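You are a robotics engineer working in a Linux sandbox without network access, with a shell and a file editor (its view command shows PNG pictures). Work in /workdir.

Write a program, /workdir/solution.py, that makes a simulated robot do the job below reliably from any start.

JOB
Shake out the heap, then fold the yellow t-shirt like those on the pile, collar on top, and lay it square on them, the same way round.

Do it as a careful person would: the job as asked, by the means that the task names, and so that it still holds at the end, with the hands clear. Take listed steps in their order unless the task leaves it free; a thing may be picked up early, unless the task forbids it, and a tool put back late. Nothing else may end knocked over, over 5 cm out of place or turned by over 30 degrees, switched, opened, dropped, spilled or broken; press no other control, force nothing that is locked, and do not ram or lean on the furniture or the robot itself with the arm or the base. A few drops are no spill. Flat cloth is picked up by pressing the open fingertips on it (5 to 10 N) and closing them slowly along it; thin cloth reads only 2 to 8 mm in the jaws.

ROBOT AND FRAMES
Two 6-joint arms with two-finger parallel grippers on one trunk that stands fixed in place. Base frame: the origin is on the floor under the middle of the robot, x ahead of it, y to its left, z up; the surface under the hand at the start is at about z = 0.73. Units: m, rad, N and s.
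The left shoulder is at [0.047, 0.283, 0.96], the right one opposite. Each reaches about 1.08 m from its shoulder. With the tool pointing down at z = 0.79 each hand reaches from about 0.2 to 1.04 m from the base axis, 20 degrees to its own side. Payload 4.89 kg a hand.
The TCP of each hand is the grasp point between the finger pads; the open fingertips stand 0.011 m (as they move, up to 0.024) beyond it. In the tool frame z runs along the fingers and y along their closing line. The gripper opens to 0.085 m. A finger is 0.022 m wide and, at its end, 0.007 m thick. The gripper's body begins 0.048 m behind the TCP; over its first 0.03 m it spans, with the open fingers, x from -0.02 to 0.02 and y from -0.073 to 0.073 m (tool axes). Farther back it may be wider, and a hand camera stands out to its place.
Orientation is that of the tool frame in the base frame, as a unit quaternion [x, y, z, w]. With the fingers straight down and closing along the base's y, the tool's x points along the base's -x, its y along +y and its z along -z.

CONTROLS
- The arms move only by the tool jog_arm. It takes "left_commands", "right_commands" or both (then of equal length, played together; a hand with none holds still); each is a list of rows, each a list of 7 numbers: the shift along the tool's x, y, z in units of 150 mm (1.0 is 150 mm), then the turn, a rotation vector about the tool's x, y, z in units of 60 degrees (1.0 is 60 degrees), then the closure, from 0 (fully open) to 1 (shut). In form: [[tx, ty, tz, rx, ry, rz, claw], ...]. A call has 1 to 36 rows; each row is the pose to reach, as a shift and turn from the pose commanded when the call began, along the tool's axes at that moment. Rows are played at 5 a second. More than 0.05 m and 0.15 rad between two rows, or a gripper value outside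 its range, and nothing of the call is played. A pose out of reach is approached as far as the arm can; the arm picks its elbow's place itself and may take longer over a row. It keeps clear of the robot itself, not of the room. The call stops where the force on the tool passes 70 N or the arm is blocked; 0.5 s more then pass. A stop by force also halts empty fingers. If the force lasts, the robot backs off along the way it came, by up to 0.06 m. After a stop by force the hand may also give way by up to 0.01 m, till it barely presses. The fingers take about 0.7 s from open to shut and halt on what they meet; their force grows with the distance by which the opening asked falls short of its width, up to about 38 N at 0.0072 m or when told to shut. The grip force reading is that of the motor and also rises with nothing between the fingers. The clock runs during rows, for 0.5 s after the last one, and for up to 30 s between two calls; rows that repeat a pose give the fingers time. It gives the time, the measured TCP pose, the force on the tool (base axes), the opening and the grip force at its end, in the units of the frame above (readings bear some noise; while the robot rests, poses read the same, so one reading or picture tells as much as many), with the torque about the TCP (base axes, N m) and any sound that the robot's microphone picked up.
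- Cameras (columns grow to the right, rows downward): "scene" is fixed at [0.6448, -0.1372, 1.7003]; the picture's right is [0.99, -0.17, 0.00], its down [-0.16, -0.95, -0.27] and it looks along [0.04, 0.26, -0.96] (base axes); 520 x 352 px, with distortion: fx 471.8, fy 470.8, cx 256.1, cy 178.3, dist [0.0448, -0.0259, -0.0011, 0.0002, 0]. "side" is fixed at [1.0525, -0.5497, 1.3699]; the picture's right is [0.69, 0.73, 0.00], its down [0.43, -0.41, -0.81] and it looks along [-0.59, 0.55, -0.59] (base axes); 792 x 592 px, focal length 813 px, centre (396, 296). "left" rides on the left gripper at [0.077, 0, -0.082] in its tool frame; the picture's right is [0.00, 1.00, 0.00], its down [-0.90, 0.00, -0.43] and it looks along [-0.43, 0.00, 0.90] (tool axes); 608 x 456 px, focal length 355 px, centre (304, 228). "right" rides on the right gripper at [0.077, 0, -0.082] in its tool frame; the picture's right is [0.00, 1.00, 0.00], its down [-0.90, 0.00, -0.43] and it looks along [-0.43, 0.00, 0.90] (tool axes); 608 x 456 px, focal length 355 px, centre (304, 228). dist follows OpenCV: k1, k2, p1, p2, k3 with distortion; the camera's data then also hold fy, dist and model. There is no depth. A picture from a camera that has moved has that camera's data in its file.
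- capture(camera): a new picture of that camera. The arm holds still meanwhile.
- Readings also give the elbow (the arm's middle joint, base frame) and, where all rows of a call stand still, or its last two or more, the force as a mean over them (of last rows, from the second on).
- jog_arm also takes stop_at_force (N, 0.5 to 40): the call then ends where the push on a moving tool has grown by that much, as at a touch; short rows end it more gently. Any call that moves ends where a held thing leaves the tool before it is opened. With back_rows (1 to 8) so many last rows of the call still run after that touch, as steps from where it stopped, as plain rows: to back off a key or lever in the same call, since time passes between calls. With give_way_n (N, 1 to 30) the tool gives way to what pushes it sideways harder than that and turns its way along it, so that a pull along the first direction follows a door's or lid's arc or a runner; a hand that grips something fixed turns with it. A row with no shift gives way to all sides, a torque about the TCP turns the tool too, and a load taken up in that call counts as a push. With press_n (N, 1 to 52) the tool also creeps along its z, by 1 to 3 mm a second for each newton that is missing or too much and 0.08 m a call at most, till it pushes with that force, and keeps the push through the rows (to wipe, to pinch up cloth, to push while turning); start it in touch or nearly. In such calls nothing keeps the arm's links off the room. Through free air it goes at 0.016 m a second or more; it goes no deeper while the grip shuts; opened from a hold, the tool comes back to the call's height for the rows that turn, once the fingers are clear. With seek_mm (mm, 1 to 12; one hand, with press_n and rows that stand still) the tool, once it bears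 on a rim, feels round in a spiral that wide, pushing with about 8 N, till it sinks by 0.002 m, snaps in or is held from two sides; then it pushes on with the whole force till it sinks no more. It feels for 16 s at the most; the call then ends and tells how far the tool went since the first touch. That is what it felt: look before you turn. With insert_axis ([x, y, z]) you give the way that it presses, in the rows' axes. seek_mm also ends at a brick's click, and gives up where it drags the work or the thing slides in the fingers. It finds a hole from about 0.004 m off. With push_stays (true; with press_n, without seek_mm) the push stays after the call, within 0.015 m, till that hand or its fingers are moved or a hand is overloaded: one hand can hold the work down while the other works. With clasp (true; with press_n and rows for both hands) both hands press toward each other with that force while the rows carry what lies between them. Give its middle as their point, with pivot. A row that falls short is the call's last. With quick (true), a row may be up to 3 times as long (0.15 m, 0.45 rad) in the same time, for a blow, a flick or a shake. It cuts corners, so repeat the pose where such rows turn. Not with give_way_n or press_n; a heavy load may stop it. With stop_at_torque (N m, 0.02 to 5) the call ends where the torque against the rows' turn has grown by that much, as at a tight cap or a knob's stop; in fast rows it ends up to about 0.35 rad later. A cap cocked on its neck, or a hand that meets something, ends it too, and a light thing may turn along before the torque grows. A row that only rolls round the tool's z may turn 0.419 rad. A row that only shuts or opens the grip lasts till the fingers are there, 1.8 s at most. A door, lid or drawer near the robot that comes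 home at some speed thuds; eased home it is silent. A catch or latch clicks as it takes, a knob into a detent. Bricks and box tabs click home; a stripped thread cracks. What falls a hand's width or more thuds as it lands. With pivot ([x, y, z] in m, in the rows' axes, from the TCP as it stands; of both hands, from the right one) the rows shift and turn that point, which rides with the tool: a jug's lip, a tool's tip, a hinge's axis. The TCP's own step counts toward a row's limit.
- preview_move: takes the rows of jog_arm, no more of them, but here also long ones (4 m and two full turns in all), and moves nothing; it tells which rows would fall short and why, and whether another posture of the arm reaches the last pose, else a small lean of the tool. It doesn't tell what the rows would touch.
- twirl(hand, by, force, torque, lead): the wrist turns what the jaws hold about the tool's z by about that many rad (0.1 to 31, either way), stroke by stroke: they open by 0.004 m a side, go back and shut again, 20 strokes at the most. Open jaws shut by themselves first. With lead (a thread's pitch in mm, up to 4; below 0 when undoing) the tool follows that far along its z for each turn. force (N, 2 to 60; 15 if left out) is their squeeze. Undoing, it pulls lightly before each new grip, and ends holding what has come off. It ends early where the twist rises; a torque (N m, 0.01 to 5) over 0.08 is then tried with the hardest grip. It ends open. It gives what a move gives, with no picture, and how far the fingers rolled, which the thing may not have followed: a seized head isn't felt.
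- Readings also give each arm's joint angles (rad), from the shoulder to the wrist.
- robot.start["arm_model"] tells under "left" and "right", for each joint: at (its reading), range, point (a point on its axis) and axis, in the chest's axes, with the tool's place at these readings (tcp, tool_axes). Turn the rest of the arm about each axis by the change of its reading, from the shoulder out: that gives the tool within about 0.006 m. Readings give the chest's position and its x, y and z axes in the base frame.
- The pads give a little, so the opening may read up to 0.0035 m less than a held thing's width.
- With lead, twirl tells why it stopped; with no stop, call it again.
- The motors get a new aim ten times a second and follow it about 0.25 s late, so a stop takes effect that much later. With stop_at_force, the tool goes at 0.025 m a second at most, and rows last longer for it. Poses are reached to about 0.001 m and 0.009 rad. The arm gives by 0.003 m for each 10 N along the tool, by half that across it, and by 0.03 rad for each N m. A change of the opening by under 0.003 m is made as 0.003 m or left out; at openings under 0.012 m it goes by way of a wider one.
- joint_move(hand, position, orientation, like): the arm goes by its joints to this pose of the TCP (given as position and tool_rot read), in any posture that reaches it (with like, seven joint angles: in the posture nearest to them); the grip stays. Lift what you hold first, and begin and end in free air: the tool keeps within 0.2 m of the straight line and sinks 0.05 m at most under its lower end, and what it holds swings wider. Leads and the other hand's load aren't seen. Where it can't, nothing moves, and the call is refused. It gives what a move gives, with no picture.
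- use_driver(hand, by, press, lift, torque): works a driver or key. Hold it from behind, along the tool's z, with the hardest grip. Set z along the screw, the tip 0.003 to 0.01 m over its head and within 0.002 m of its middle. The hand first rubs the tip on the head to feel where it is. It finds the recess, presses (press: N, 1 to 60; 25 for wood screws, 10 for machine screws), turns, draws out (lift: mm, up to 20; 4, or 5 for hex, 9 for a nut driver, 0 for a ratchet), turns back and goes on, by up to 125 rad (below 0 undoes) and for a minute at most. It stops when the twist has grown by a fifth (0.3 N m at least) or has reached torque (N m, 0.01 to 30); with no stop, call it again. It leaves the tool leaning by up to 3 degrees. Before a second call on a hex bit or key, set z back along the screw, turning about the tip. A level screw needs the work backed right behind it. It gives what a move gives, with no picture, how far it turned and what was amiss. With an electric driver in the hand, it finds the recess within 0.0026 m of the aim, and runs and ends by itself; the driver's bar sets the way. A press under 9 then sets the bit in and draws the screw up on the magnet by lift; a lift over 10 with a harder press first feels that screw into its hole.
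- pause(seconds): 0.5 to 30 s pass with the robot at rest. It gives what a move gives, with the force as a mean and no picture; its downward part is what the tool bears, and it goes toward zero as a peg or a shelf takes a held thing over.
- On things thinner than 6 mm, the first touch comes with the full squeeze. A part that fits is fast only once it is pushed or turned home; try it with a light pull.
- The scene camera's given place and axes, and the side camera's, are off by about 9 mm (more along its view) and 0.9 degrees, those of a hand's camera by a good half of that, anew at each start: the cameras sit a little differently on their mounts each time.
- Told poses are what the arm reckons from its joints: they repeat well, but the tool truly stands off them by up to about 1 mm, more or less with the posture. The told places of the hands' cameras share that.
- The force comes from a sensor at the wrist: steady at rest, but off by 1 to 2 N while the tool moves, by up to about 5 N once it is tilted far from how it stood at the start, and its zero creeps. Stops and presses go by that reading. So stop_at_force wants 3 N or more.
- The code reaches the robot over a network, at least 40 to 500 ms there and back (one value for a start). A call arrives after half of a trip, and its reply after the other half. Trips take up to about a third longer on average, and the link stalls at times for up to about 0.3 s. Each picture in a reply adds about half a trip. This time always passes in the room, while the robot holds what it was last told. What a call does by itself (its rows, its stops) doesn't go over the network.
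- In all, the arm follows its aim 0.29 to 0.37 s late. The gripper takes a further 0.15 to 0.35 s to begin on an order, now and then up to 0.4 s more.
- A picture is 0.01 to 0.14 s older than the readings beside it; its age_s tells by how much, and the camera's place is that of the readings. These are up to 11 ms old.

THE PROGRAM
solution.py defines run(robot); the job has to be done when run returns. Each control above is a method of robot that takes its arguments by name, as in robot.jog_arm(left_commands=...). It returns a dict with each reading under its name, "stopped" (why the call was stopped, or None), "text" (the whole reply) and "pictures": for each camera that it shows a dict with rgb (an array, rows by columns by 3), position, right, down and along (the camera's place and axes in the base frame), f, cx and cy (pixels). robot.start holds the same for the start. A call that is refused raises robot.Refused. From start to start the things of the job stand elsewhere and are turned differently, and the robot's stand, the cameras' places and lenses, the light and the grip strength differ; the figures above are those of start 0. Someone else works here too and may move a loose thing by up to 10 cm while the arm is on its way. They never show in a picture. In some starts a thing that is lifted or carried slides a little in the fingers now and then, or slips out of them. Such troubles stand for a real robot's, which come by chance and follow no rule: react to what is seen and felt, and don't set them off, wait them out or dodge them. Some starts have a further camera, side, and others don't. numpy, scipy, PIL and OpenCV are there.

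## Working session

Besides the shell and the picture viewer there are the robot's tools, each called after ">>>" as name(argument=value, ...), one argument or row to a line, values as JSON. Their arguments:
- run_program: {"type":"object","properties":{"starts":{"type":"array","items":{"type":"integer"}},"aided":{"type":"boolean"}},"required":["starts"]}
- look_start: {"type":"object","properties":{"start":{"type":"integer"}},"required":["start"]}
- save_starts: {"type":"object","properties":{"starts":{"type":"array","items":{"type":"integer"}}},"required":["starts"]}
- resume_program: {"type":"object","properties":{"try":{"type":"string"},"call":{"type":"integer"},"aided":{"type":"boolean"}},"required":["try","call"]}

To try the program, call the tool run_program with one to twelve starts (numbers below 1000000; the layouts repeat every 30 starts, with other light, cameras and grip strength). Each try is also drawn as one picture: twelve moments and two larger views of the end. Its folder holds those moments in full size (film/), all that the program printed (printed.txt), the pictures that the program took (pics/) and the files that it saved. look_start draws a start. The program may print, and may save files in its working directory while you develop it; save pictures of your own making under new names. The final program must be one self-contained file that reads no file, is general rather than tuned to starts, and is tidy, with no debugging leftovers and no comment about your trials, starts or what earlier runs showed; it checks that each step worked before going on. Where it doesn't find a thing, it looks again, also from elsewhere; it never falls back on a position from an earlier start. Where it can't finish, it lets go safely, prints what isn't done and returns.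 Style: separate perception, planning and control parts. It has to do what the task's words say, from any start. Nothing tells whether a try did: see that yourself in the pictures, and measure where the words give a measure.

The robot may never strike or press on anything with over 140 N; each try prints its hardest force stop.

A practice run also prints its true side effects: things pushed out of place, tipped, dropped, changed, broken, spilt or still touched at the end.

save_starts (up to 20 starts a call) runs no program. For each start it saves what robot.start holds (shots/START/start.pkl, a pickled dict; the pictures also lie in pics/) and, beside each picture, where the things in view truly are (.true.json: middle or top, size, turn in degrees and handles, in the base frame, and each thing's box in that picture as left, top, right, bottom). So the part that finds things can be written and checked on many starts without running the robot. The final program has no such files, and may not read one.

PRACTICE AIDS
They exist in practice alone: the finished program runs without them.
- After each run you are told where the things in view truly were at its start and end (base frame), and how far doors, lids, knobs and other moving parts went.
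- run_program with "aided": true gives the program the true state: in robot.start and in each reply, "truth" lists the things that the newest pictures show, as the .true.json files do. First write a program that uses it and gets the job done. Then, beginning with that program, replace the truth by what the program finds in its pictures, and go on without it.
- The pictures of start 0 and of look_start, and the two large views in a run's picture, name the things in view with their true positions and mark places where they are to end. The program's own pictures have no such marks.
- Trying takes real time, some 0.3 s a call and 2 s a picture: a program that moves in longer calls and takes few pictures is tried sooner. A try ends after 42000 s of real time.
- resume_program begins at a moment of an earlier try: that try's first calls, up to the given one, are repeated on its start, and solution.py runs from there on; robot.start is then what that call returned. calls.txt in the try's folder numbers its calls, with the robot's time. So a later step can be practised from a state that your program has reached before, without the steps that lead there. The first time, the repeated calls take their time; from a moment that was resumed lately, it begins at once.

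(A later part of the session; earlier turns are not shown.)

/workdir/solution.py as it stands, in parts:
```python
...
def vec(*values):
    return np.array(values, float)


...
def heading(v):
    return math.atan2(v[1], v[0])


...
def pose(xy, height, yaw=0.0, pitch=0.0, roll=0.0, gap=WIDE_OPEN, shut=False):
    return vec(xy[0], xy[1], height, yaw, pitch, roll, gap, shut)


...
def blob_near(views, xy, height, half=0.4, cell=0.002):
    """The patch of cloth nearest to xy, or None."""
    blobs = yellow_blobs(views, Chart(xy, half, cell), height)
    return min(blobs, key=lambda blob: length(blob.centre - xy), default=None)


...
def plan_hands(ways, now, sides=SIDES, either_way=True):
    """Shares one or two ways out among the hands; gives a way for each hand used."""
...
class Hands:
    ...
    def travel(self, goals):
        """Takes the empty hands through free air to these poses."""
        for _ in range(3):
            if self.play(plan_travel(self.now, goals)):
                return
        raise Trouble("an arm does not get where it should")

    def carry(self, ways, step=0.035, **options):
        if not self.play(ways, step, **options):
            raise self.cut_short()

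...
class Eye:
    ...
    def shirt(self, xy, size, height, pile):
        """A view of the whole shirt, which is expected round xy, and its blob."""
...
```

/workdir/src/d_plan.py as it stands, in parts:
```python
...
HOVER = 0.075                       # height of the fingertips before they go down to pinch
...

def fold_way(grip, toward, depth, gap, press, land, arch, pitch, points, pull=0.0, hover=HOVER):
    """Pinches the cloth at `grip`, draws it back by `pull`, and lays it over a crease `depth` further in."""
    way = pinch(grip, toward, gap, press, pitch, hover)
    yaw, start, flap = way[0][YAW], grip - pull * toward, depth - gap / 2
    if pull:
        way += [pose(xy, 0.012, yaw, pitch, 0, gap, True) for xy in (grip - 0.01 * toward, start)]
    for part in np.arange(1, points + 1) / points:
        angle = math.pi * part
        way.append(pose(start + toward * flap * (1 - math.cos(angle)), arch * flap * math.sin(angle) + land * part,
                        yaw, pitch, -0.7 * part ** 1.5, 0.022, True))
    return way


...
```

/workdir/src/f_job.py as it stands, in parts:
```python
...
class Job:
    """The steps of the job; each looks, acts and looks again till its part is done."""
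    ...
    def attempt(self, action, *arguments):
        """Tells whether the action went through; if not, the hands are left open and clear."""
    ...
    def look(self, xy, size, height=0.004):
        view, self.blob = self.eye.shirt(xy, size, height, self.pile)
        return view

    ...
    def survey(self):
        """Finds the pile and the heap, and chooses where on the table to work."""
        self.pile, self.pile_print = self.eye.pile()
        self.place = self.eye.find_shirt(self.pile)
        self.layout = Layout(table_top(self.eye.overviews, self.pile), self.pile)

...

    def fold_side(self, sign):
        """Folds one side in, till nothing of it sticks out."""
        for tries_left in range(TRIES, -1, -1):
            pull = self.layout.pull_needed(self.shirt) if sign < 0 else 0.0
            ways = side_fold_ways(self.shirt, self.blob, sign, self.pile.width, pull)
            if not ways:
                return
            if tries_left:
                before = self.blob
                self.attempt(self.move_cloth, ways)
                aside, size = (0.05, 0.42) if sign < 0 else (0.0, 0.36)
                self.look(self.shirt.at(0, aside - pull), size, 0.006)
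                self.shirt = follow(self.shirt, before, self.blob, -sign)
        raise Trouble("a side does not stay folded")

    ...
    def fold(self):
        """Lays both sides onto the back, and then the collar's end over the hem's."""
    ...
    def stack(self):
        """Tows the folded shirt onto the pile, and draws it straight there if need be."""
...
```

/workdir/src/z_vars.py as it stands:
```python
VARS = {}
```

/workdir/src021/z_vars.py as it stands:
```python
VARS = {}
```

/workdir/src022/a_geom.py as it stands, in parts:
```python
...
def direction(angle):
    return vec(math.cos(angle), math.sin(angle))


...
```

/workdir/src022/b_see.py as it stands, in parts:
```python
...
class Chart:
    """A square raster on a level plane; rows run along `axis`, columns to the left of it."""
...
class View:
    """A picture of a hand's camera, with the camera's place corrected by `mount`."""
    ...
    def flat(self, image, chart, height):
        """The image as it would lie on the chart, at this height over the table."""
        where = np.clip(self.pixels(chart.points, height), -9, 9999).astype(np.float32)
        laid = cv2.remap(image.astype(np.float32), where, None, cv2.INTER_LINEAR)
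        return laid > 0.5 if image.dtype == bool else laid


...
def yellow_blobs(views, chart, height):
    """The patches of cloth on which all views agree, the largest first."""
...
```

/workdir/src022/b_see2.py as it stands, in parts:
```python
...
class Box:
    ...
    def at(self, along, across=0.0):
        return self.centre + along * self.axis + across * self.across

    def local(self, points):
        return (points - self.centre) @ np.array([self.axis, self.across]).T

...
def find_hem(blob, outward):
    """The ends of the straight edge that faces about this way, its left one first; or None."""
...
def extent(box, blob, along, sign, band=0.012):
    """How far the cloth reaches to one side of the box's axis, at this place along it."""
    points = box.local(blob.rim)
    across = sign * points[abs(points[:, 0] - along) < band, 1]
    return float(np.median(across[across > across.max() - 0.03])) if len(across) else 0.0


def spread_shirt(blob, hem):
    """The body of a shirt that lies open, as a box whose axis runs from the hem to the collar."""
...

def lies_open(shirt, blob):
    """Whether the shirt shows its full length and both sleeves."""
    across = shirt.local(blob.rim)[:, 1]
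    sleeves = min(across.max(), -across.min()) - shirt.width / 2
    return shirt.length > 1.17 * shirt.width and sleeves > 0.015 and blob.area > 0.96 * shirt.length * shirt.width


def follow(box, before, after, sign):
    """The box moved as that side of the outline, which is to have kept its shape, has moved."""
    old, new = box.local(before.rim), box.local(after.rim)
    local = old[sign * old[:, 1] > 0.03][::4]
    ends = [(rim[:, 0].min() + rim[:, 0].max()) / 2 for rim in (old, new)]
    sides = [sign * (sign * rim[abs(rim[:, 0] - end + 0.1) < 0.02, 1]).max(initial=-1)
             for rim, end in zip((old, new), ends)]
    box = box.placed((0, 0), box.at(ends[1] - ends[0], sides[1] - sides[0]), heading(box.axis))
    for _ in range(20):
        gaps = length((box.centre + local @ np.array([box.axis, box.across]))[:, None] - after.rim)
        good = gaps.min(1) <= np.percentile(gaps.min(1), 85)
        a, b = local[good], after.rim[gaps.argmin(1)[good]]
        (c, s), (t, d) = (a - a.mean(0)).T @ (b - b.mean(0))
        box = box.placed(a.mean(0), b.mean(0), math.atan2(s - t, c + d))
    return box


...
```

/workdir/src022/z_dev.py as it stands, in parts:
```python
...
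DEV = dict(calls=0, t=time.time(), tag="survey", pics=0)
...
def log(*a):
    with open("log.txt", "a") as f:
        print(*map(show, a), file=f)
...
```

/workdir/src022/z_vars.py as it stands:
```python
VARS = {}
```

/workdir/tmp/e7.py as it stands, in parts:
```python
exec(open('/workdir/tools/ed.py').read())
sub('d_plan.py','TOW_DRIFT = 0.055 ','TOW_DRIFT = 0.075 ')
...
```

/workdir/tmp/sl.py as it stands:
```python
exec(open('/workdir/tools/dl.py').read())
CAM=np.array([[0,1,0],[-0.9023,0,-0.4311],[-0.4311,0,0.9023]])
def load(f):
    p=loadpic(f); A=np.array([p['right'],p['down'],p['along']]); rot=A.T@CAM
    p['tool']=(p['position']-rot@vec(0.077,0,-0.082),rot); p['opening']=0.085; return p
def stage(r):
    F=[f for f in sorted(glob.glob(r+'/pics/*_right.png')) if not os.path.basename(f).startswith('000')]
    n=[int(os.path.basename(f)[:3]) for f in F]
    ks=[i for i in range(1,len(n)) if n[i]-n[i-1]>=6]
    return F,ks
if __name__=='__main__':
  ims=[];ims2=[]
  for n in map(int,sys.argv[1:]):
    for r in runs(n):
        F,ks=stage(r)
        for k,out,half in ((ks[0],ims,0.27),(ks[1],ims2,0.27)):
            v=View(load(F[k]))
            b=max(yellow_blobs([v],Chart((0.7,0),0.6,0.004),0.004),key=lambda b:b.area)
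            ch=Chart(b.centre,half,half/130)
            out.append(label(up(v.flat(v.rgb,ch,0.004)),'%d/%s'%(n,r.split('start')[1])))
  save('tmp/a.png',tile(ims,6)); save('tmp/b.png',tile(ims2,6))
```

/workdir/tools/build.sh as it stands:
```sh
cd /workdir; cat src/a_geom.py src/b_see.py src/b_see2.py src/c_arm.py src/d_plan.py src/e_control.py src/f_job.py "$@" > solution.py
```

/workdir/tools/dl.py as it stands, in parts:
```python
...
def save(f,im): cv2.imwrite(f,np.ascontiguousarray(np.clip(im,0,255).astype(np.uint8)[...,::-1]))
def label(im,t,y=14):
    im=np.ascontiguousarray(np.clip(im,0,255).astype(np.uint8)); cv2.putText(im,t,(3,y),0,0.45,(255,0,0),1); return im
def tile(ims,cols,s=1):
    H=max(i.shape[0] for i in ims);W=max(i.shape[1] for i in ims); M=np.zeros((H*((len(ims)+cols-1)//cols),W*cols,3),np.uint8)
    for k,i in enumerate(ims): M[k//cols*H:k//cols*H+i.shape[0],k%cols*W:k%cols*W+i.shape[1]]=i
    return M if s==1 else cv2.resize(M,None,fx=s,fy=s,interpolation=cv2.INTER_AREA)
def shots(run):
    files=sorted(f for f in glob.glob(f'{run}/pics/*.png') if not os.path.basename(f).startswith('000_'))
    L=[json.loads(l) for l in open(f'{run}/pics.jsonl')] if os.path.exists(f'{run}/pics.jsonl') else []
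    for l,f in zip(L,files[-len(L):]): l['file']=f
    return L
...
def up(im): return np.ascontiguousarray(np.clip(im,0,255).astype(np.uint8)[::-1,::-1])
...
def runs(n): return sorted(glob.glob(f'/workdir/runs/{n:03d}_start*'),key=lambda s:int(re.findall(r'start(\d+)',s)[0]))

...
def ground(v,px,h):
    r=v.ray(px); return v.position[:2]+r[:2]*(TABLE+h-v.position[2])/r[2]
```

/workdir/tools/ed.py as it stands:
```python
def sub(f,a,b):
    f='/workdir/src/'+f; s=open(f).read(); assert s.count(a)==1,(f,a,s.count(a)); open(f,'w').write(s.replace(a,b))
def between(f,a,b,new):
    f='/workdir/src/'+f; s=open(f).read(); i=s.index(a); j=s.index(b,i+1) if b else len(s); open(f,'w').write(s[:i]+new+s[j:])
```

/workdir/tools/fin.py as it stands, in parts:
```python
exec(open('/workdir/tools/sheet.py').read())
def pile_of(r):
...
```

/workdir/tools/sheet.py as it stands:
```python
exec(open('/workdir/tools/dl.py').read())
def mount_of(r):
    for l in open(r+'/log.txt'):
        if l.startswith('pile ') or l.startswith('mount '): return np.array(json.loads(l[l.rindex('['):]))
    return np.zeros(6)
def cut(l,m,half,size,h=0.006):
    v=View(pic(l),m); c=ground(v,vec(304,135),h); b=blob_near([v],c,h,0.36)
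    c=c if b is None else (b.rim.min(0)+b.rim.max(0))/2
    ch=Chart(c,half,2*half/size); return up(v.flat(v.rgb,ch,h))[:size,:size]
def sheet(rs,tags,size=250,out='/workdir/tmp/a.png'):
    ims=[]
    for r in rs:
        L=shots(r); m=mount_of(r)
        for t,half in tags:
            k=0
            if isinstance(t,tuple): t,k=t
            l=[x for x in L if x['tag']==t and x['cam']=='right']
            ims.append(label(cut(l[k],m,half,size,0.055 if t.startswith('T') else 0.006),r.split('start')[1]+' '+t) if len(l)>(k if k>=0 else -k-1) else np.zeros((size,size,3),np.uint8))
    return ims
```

```bash
cd /workdir; cat > tmp/sl2.py <<'E'
import sys; A=sys.argv[1:]; __name__='x'
exec(open('/workdir/tmp/sl.py').read())
ims=[]
for n in map(int,A):
    for r in runs(n):
        F,ks=stage(r)
        v=View(load(F[ks[1]]))
        b=max(yellow_blobs([v],Chart((0.7,0),0.6,0.002),0.004),key=lambda b:b.area)
        hem=find_hem(b,direction(1.35))
        if hem is None: print(r,'no hem'); continue
        s=spread_shirt(b,hem); loc=s.local(b.rim)
        out=[]
        for sign in (-1,1):
            prof=[extent(s,b,u,sign,0.004)-s.width/2 for u in np.arange(0.0,0.17,0.02)]
            part=s.local(b.points); area=((sign*part[:,1]>s.width/2+0.005)&(part[:,0]>-0.02)).sum()*0.002**2
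            out.append('%3.0f a%2.0f %s'%(1000*((sign*loc[:,1]).max()-s.width/2),1e4*area,' '.join('%3.0f'%(1000*p) for p in prof)))
        print(r[-13:].replace('start',''),'L%.3f W%.3f fill %.2f'%(s.length,s.width,b.area/s.length/s.width),' | '.join(out))
        if float(out[0].split()[0])<42:
            ch=Chart(s.at(0.08,-0.13),0.13,0.0007,s.axis); ims.append(label(up(v.flat(v.rgb,ch,0.004)),r[-13:]))
save('tmp/a.png',tile(ims,4))
E
python3 tmp/sl2.py 20 21 22 23 24
```

```text
ns/020_2 L0.398 W0.314 fill 1.06  52 a41   4   5  44  42  50  34  31  21  -9 |  51 a40   2   1  28  39  50  46  38  22  -3
ns/020_5 L0.396 W0.310 fill 1.06  49 a42   5   6  43  39  48  42  32  25  -2 |  52 a40   2   1  34  38  51  48  36  21 -10
ns/020_7 L0.405 W0.326 fill 1.05  37 a32   1   1  31  35  37  35  25  18  -5 |  49 a42   1   1  39  49  43  39  37  32   3
ns/020_8 L0.403 W0.319 fill 1.04  60 a44   5   6  38  39  57  52  35  17  -9 |  40 a33  -2  -3  23  39  35  34  33  23   2
s/020_16 L0.407 W0.319 fill 1.07  76 a64   4  40  53  66  76  66  49  27  -1 |  58 a46   1   2  27  40  57  49  43  33   2
s/020_18 L0.396 W0.309 fill 1.06  64 a47   3   3  34  33  58  63  43  26  -4 |  47 a39   3   4  21  40  46  45  36  33  -2
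s/020_20 L0.401 W0.318 fill 1.08  89 a75   8  37  60  74  86  74  54  28 -14 |  60 a37  -3  -3   3  25  38  57  54  31   1
s/020_23 L0.406 W0.316 fill 1.07  76 a62   5   5  51  62  72  69  45  24   1 |  46 a37   3   3  16  33  35  45  44  29   4
s/020_32 L0.401 W0.313 fill 1.06  46 a37   5   5  39  43  44  36  29  19  -2 |  59 a44   4   4  34  38  56  48  39  27   5
s/020_62 L0.392 W0.307 fill 1.03  48 a31   2   7  33  36  44  29  19   6 -33 |  38 a30  -2  -1  11  35  32  37  31  22  -5
s/020_92 L0.402 W0.318 fill 1.05  45 a35   1   1  42  40  43  36  26  18  -1 |  47 a37   2   4  21  33  47  42  36  23  -2
/020_122 L0.412 W0.322 fill 1.05  47 a41   5   5  39  43  45  40  31  27   3 |  63 a47   2   4  23  34  62  56  48  30   5
s/021_30 L0.404 W0.322 fill 1.06  60 a48   2   3  34  35  50  59  48  34   6 |  45 a38   1   2  23  37  43  42  41  26   7
s/021_31 L0.404 W0.321 fill 1.06  48 a41   3   4  31  35  38  44  42  31   3 |  52 a45  -0   1  24  37  44  51  50  37   6
s/021_36 L0.401 W0.315 fill 1.08  76 a60   1   2  48  58  69  74  51  29   0 |  68 a52   3   5  34  45  67  56  41  30   5
s/021_41 L0.395 W0.314 fill 1.05  68 a51   0   0  44  54  64  56  40  18 -11 |  40 a37  -0   3  31  39  37  37  36  27  -4
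s/021_43 L0.403 W0.314 fill 1.06  74 a57   3   5  46  57  69  59  42  24   0 |  48 a38   1   3  15  30  46  45  40  32   1
s/021_44 L0.399 W0.319 fill 1.05  39 a33   1   1  32  36  37  39  28  23   1 |  63 a41   1   3  15  31  61  53  44  29   2
s/021_45 L0.397 W0.317 fill 1.07  74 a58  -0   0  42  50  60  69  63  33   1 |  47 a43   2   4  33  39  43  47  42  30   6
s/021_49 L0.398 W0.318 fill 1.04  49 a38   1   2  38  36  43  43  33  22  -8 |  41 a32  -1  -0  10  29  33  40  38  33  -2
s/021_52 L0.407 W0.318 fill 1.05  47 a41   4   4  45  45  46  39  30  21   1 |  49 a39   1   2  15  38  36  49  43  28   7
s/021_54 L0.401 W0.314 fill 1.08  77 a60   4   3  50  60  72  64  48  26  -9 |  61 a54   2   4  37  49  55  60  56  33   1
s/021_55 L0.403 W0.324 fill 1.05  57 a44   3   4  42  39  56  48  35  22  -6 |  46 a35  -1   0  10  25  41  45  42  30   2
s/021_58 L0.403 W0.324 fill 1.08  82 a66   4  40  54  65  78  75  51  25  -7 |  53 a39  -1  -1   6  33  42  51  41  30  12
022_1003 L0.409 W0.323 fill 1.06  47 a37   2   2  39  40  46  36  29  22   1 |  60 a48   2   4  39  45  59  44  42  35   4
022_1012 L0.416 W0.326 fill 1.04  57 a51   4   6  47  46  50  52  42  30   5 |  47 a37  -3  -4   4  35  34  46  44  36   8
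022_1027 L0.401 W0.312 fill 1.08  46 a37   2   1  36  43  44  37  27  24   1 |  70 a61   6   6  47  51  70  66  59  31   4
022_1034 L0.400 W0.312 fill 1.06  48 a40   2   2  43  40  46  41  34  23  -7 |  60 a44   0   2  29  37  59  50  43  29   0
022_1046 L0.399 W0.319 fill 1.05  73 a58   4  34  53  65  69  46  34  17 -13 |  51 a35  -6  -7  -1  35  32  48  39  31  -1
022_1058 L0.404 W0.318 fill 1.06  74 a57   4   5  46  46  65  69  50  30  -4 |  50 a35   2   3  16  30  49  45  36  20  -1
022_1061 L0.404 W0.316 fill 1.05  37 a28   1   0  30  35  35  33  21  14  -4 |  56 a53   5   6  48  47  56  55  53  32  -1
022_1075 L0.401 W0.316 fill 1.06  44 a38   5   7  41  44  42  38  29  18  -5 |  52 a37   2   1  16  31  32  50  45  29   2
022_1080 L0.402 W0.318 fill 1.07  75 a60   3   4  48  60  68  65  47  25  -7 |  56 a46   1   2  33  41  55  52  49  29  -2
022_1099 L0.402 W0.321 fill 1.04  52 a38   2   2  28  35  45  46  36  22  -7 |  45 a37  -2  -1  16  34  39  45  41  26  -0
022_1116 L0.405 W0.317 fill 1.04  44 a33   4   5  15  31  40  44  39  21  -2 |  61 a41  -1   0   6  28  44  61  51  33   1
022_1129 L0.406 W0.317 fill 1.06  80 a64   5  41  54  68  79  64  42  24  -6 |  58 a40  -2  -2   2  26  41  57  51  39   5
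023_2012 L0.401 W0.321 fill 1.04  39 a29   1   1  25  36  34  35  23  17  -1 |  57 a41   1   2  23  33  38  52  53  30   1
023_2013 L0.395 W0.314 fill 1.06  44 a38   1   3  42  38  42  37  32  24  -3 |  60 a44   1   3  32  42  58  48  37  27  -1
023_2014 L0.408 W0.320 fill 1.08  70 a56   0  -0  44  52  64  70  50  25   0 |  64 a57   6   6  39  45  64  56  51  42  15
023_2015 L0.401 W0.318 fill 1.05  72 a52   0   1  45  53  64  67  43  10 -10 |  58 a42   3   3  35  40  56  46  35  23  -2
023_2019 L0.404 W0.319 fill 1.05  43 a35   3   3  38  39  42  35  27  18  -6 |  58 a42   2   3  16  33  48  55  51  28   0
023_2026 L0.402 W0.306 fill 1.07  38 a26  -1  -1  12  36  35  33  21  16  -2 |  77 a63  10  11  40  43  63  76  62  36   3
023_2027 L0.402 W0.320 fill 1.08  78 a63   6   7  52  62  75  63  48  29  -2 |  59 a42  -1  -1   8  38  48  51  46  29   6
023_2028 L0.398 W0.314 fill 1.06  64 a49   4  11  47  51  63  43  33  18 -15 |  65 a38  -1  -1   5  29  43  59  42  27  -0
023_2030 L0.397 W0.314 fill 1.05  45 a37   2   4  43  41  43  37  33  22  -4 |  61 a38   3   1  13  36  60  46  33  21   0
023_2031 L0.403 W0.316 fill 1.07  73 a62   5   6  49  55  67  71  53  30   0 |  64 a41   0   1  18  36  63  50  38  23   0
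023_2033 L0.402 W0.314 fill 1.07  77 a63   4   4  50  61  73  70  50  24  -6 |  52 a38   2   2  17  30  52  46  36  33   1
023_2037 L0.406 W0.322 fill 1.05  43 a37   1   2  41  40  42  37  31  24   3 |  67 a44   2   2  15  33  49  62  56  32  -5
024_3000 L0.400 W0.313 fill 1.07  44 a35   0   1  34  36  42  38  30  24   2 |  62 a52   6   6  26  48  57  60  57  27  -3
024_3001 L0.402 W0.316 fill 1.06  46 a34   1   2  36  39  43  34  26  20  -0 |  67 a55   4   6  46  47  63  55  50  32  -4
024_3006 L0.389 W0.310 fill 1.05  42 a37   1   2  39  38  41  37  34  21 -18 |  52 a39   1   2  19  31  50  51  49  23 -12
024_3007 L0.407 W0.318 fill 1.06  41 a34   1   1  38  38  37  30  27  24  -4 |  66 a51   7   7  43  43  63  52  41  29   2
024_3008 L0.401 W0.319 fill 1.05  62 a50   2   4  42  40  60  55  44  24  -9 |  60 a36  -0   1  13  27  58  50  37  20  -6
024_3010 L0.404 W0.320 fill 1.06  51 a38   0  -0  24  37  43  49  36  23   1 |  67 a53   4   6  45  51  64  52  41  30   6
024_3011 L0.401 W0.316 fill 1.07  53 a39  -2  -2  20  36  48  51  37  23  -2 |  65 a52   6   7  26  62  64  52  42  29  -0
024_3012 L0.398 W0.316 fill 1.02  21 a13   3   2   8  14  20  17  16  14 -14 |  52 a38  -3  -3   8  32  36  49  44  34   0
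024_3013 L0.395 W0.312 fill 1.07  72 a57   3   4  49  59  68  64  39  20  -8 |  57 a36   2   2  18  33  55  45  33  21  -3
024_3014 L0.400 W0.316 fill 1.06  43 a36   4   5  37  41  41  35  28  20  -1 |  49 a42   2   3  30  38  45  48  42  27   1
024_3015 L0.404 W0.319 fill 1.06  58 a46   2   2  42  38  46  56  42  29  -1 |  64 a45   3   4  31  40  61  48  38  27   2
024_3019 L0.402 W0.310 fill 1.02   6 a 0  -0  -3   1   4   5   6   3   2  -8 |  66 a52  -1  -1  30  48  52  58  62  34   1
```

View /workdir/tmp/a.png

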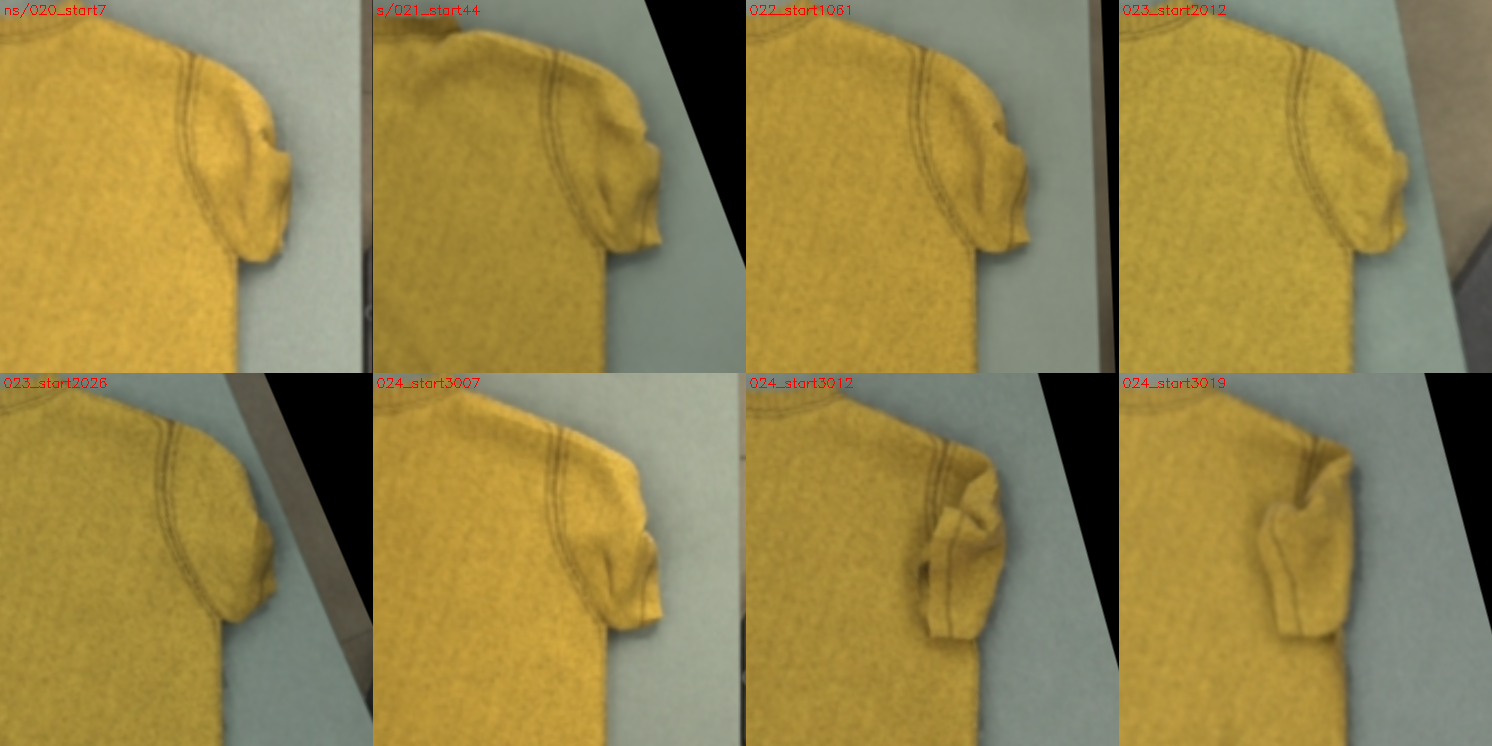

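```bash
cd /workdir; cp solution.py tmp/sol024.py; cp -r src src024
python3 - <<'E'
exec(open('/workdir/tools/ed.py').read())
between('b_see2.py','def lies_open','def follow','''def lies_open(shirt, blob):
    """Whether the shirt's body shows in its full length and width."""
    return shirt.length > 1.17 * shirt.width and blob.area > 0.96 * shirt.length * shirt.width


def sleeve_shows(shirt, blob, sign):
    return (sign * shirt.local(blob.rim)[:, 1]).max() > shirt.width / 2 + 0.03


''')
sub('d_plan.py','def fold_way(','''def sleeve_way(shirt, sign):
    """Strokes a sleeve that lies on the back out over the side."""
    yaw = heading(shirt.axis) - math.pi / 2
    return [pose(shirt.at(0.17 * shirt.length, sign * (shirt.width / 2 + out)), height, yaw, gap=0.035)
            for out, height in ((-0.09, HOVER), (-0.09, 0.007), (-0.05, 0.007), (0.0, 0.014), (0.08, 0.009),
                                (0.08, HOVER))]


def fold_way(''')
between('f_job.py','    def fold_side','    def fold_side','')if 0 else None
sub('f_job.py','    def fold_side(self','''    def stroke_sleeve(self, sign):
        way = plan_hands([sleeve_way(self.shirt, sign)], self.hands.now, ("right",))["right"]
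        self.hands.travel({"right": way[0]})
        self.hands.carry({"right": way[1:]}, 0.025)

    def turn_sleeve_out(self, sign):
        """Strokes a sleeve off the back; one that does not stay out is folded in with its side."""
        for _ in range(2):
            if sleeve_shows(self.shirt, self.blob, sign):
                return
            before = self.blob
            self.attempt(self.stroke_sleeve, sign)
            self.look(self.shirt.centre, 0.5)
            self.shirt = follow(self.shirt, before, self.blob, -sign)

    def fold_side(self''')
E
grep -n "def lies_open" -A8 src/b_see2.py
cat > src/z_res.py <<'E'

def run(robot):
    job = Job(robot)
    job.survey()
    DEV["tag"] = "S2"
    job.look(job.place, 0.5)
    job.shirt = spread_shirt(job.blob, find_hem(job.blob, direction(job.layout.angle)))
    log("shirt", job.shirt)
    job.turn_sleeve_out(-1)
    log("shirt", job.shirt, sleeve_shows(job.shirt, job.blob, -1))
    if GO_ON:
        job.fold()
        job.stack()
GO_ON = False
E
sh tools/build.sh src/z_dev.py src/z_vars.py src/z_res.py; python3 -c "import solution"
```

```text
180:def lies_open(shirt, blob):
181-    """Whether the shirt's body shows in its full length and width."""
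182-    return shirt.length > 1.17 * shirt.width and blob.area > 0.96 * shirt.length * shirt.width
183-
184-
185-def sleeve_shows(shirt, blob, sign):
186-    return (sign * shirt.local(blob.rim)[:, 1]).max() > shirt.width / 2 + 0.03
187-
188-
```

>>> resume_program(
  try="024_start3019",
  call=30,
  aided=true,
)

```text
start 3019: the program ran to its end; ended at 111 s after 20 calls; force stops 0; side effects: none; picture: runs/025_start3019/film.png
truly, at the start (base frame, m): yellow t-shirt middle [0.645, -0.088, 0.762], its own corners (two of the hem, then the upper outer ends) [[0.568, -0.107, 0.731], [0.638, -0.086, 0.731], [0.712, -0.176, 0.731], [0.577, -0.023, 0.731]], the middle of its top edge [0.732, -0.094, 0.735], 20% lying open; red tape gun middle [0.606, 0.374, 0.759], turned 10.0 degrees; folded yellow t-shirt middle [0.47, -0.641, 0.769], turned -69.0 degrees; folded yellow t-shirt middle [0.472, -0.633, 0.748], turned -71.0 degrees; pile board middle [0.473, -0.634, 0.734], turned -70.0 degrees
truly, at the end (base frame, m): yellow t-shirt middle [0.575, -0.203, 0.734], its own corners (two of the hem, then the upper outer ends) [[0.477, 0.036, 0.732], [0.782, -0.057, 0.731], [0.752, -0.367, 0.742], [0.318, -0.239, 0.741]], the middle of its top edge [0.522, -0.394, 0.732], 93% lying open; red tape gun middle [0.606, 0.374, 0.759], turned 10.0 degrees
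```

```bash
cd /workdir; ls runs | tail -3; cut -c1-230 runs/025_start3019/log.txt | tail -16; python3 - <<'E'
exec(open('/workdir/tools/sheet.py').read())
r='/workdir/runs/025_start3019'; L=shots(r); m=mount_of(r)
save('/workdir/tmp/a.png',tile([cut(l,m,0.28,560) for l in L[-2:]],2))
E
```

```text
024_start3015
024_start3019
025_start3019
#9 t=90.8 survey 12 rows 6s l[0.5, 0.601, 0.28, -0.606, 0.096, -0.004] f[-0.0, 1.0, 0.0] o0.0496 r[0.574, -0.593, 0.359, 1.571, -0.055, -0.001] f[-0.0, -0.0, -1.0] o0.0851
#10 PIC 5 survey {"lies_open": 0.87, "top_z": 0.772}
pile [0.4655, -0.6401] 0.3793 0.2140 0.1777 0.0412 [-0.0002, 0.0015, 0.0013, 0.0032, -0.0059, 0.0007]
#11 t=94.6 survey 14 rows 7s l[0.5, 0.6, 0.28, -0.606, 0.097, -0.001] f[-0.0, 0.0, -0.0] o0.0496 r[0.501, -0.08, 0.497, -0.008, -0.048, -0.004] f[-0.0, -1.0, -1.0] o0.0851
#12 PIC 6 survey {"lies_open": 0.87, "top_z": 0.772}
table 0.3 0.095 [0.42, -0.175] [0.64, 0.005] 1.309 0.0
#13 t=97.0 S2 8 rows 5s l[0.499, 0.304, 0.28, -0.604, 0.094, 0.0] f[-0.0, 1.0, -1.0] o0.0496 r[0.566, -0.196, 0.548, 0.008, -0.148, 0.001] f[1.0, -0.0, -1.0] o0.0851
#14 PIC 7 S2 {"lies_open": 0.87, "top_z": 0.772}
shirt [0.5797, -0.2012] -1.8213 0.4015 0.3093 0.0000
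#15 t=100.3 S2 12 rows 6s l[0.499, 0.304, 0.279, -0.606, 0.096, -0.004] f[0.0, 1.0, -1.0] o0.0496 r[0.5, -0.252, 0.075, -0.245, -0.155, -0.003] f[0.0, -1.0, -1.0] o0.0347
#16 t=104.0 S2 15 rows 25s r[0.335, -0.21, 0.076, -0.249, -0.151, -0.001] f[1.0, -1.0, -2.0] o0.0347
#17 t=107.4 S2 14 rows 5s l[0.5, 0.3, 0.28, -0.606, 0.096, -0.004] f[-0.0, 0.0, -0.0] o0.0496 r[0.566, -0.202, 0.549, 0.006, -0.148, 0.0] f[0.0, -1.0, -1.0] o0.0851
#18 PIC 8 S2 {"lies_open": 0.93, "top_z": 0.758}
#19 t=111.1 S2 14 rows 7s l[0.499, 0.3, 0.28, -0.606, 0.096, -0.004] f[-0.0, 0.0, -0.0] o0.0496 r[0.575, -0.227, 0.627, 1.579, -0.147, 0.003] f[0.0, 0.0, -1.0] o0.0851
#20 PIC 9 S2 {"lies_open": 0.93, "top_z": 0.758}
shirt [0.5799, -0.2011] -1.8206 0.4015 0.3093 0.0000 True
```

View /workdir/tmp/a.png

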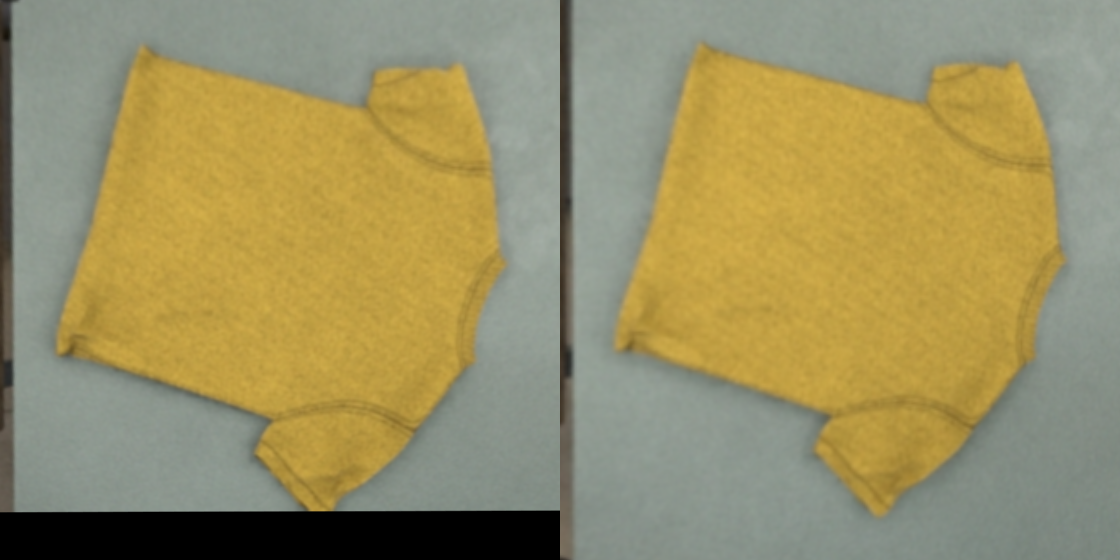

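```bash
cd /workdir; sed -i 's/^GO_ON = False/GO_ON = True/' src/z_res.py; sh tools/build.sh src/z_dev.py src/z_vars.py src/z_res.py; python3 -c "import solution"
```

```text
(no output)
```

>>> resume_program(
  try="024_start3019",
  call=30,
  aided=true,
)

```text
start 3019: the program ran to its end; ended at 205 s after 60 calls; force stops 0; side effects: none; picture: runs/026_start3019/film.png
truly, at the start (base frame, m): yellow t-shirt middle [0.645, -0.088, 0.762], its own corners (two of the hem, then the upper outer ends) [[0.568, -0.107, 0.731], [0.638, -0.086, 0.731], [0.712, -0.176, 0.731], [0.577, -0.023, 0.731]], the middle of its top edge [0.732, -0.094, 0.735], 20% lying open; red tape gun middle [0.606, 0.374, 0.759], turned 10.0 degrees; folded yellow t-shirt middle [0.47, -0.641, 0.769], turned -69.0 degrees; folded yellow t-shirt middle [0.472, -0.633, 0.748], turned -71.0 degrees; pile board middle [0.473, -0.634, 0.734], turned -70.0 degrees
truly, at the end (base frame, m): yellow t-shirt middle [0.468, -0.649, 0.793], its own corners (two of the hem, then the upper outer ends) [[0.495, -0.586, 0.798], [0.534, -0.653, 0.793], [0.5, -0.698, 0.792], [0.516, -0.691, 0.799]], the middle of its top edge [0.579, -0.612, 0.781], 29% lying open; folded yellow t-shirt middle [0.469, -0.641, 0.769], turned -69.0 degrees; folded yellow t-shirt middle [0.472, -0.633, 0.748], turned -71.0 degrees; pile board middle [0.473, -0.634, 0.734], turned -70.0 degrees; red tape gun middle [0.606, 0.374, 0.759], turned 10.0 degrees
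```

```bash
cd /workdir; grep -E "^(shirt|strip|packet|laid|bearing)" runs/026_start3019/log.txt | cut -c1-200; python3 - <<'E'
exec(open('/workdir/tools/sheet.py').read())
r='/workdir/runs/026_start3019'
save('/workdir/tmp/a.png',tile(sheet([r],[(('S2',-1),0.28),(('F1',-1),0.25),(('F2',-1),0.25),(('X',-1),0.18),(('L',-1),0.2),(('E',0),0.2)],420),3))
E
```

```text
shirt [0.5804, -0.2014] -1.8219 0.4013 0.3090 0.0000
shirt [0.5786, -0.2009] -1.8172 0.4013 0.3090 0.0000 True
shirt [0.5786, -0.2009] -1.8172 0.4013 0.3090 0.0000 0.1359 2 [0.151, 0.158, 0.166, 0.239, 0.177]
shirt [0.5747, -0.1972] -1.8125 0.4013 0.3090 0.0000 0.1022 0 [0.086, 0.088, 0.092, 0.091, 0.092]
shirt [0.5747, -0.1972] -1.8125 0.4013 0.3090 0.0000 0.1022 2 [0.157, 0.154, 0.153, 0.211, 0.177]
shirt [0.5788, -0.1963] -1.8007 0.4013 0.3090 0.0000 0.0703 0 [0.081, 0.083, 0.083, 0.083, 0.082]
strip [0.576, -0.1918] -1.8214 0.4125 0.1746 0.0000 0.9295
packet [0.6239, -0.0497] 1.2560 0.2256 0.1837 0.0000 [-0.0077, 0.0033] 0.8874
bearing -0.1111
bearing None
bearing -0.0034
bearing -0.0179
laid [0.4746, -0.6535] 0.3118 0.2256 0.1837 0.0000 [0.0033, -0.0158] -0.0717 0.0242 0.0181
```

View /workdir/tmp/a.png

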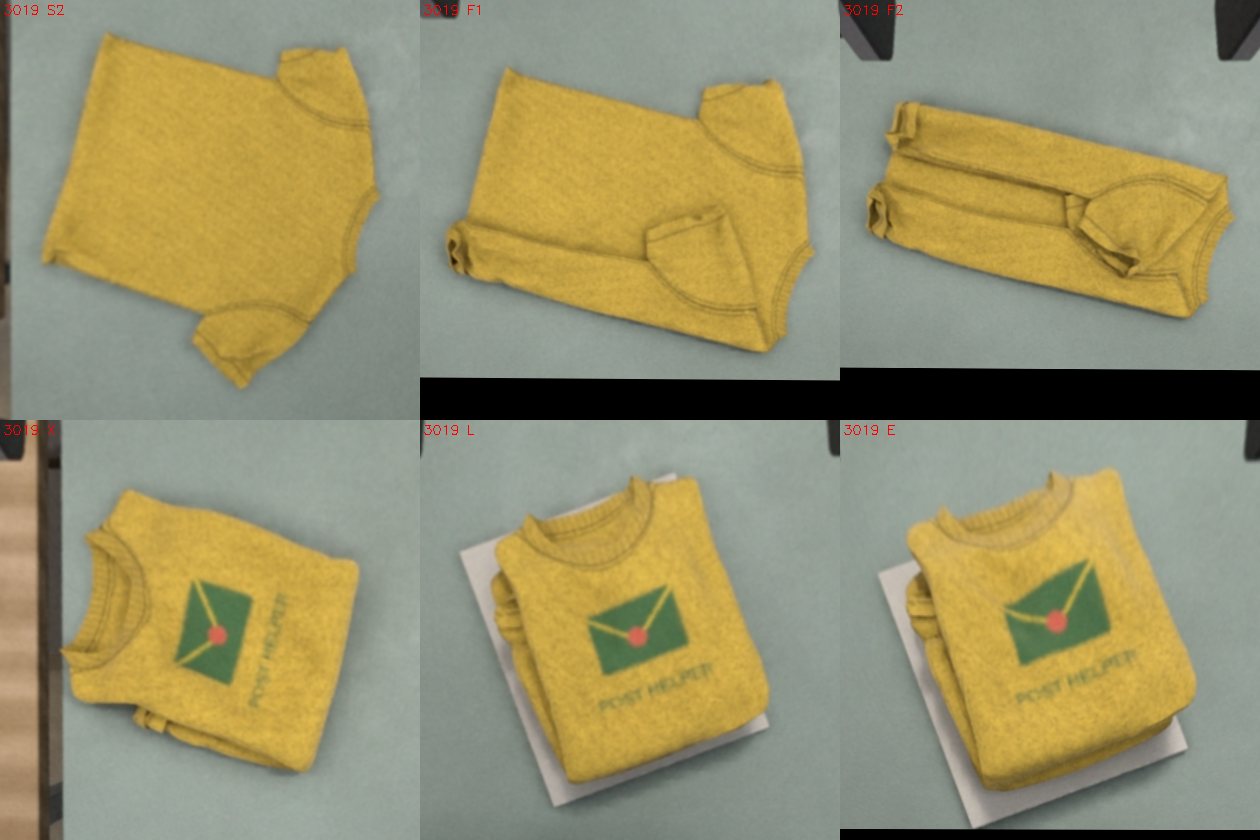

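```bash
cd /workdir; cp tmp/sol024.py solution.py; cat > tmp/seq.py <<'E'
import sys; A=sys.argv[1:]; __name__='x'
exec(open('/workdir/tmp/sl.py').read())
ims=[]
for a in A:
    r=glob.glob('/workdir/runs/*_start'+a)[0] if '/' not in a else '/workdir/runs/'+a.replace('/','_start')
    F,ks=stage(r)
    for k,half,h in [(ks[1],0.27,0.004),(ks[2],0.25,0.006),(ks[3],0.25,0.006),(ks[4],0.17,0.015),(len(F)-1,0.17,0.06)]:
        v=View(load(F[k])); c=ground(v,vec(304,150),h); b=blob_near([v],c,h,0.36)
        ch=Chart((b.rim.min(0)+b.rim.max(0))/2,half,half/150)
        ims.append(label(up(v.flat(v.rgb,ch,h)),a+' '+os.path.basename(F[k])[:3]))
save('tmp/a.png',tile(ims,5))
E
python3 tmp/seq.py 2026 2012 2031 3012 3013
```

```text
Traceback (most recent call last):
  File "/workdir/tmp/seq.py", line 7, in <module>
    for k,half,h in [(ks[1],0.27,0.004),(ks[2],0.25,0.006),(ks[3],0.25,0.006),(ks[4],0.17,0.015),(len(F)-1,0.17,0.06)]:
                                                                               ~~^^^
IndexError: list index out of range
```

View /workdir/tmp/a.png

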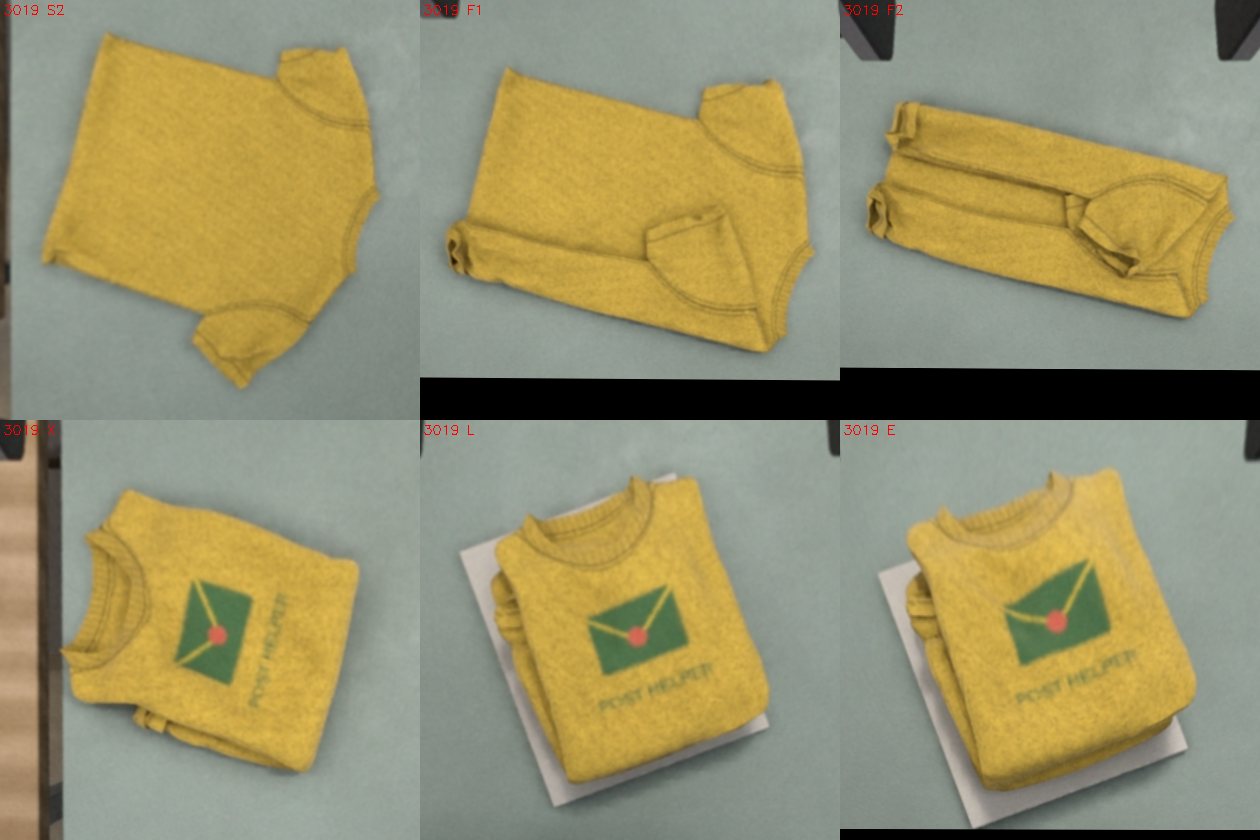

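```bash
cd /workdir; sed -i 's/\[(ks\[1\],0.27,0.004),(ks\[2\],0.25,0.006),(ks\[3\],0.25,0.006),(ks\[4\],0.17,0.015),/[(ks[1],0.27,0.004),(ks[1]+2,0.25,0.006),(ks[1]+4,0.25,0.006),(ks[1]+6,0.17,0.015),/' tmp/seq.py; python3 tmp/seq.py 2026 2012 2031 3012 3013 && echo ok
```

```text
ok
```

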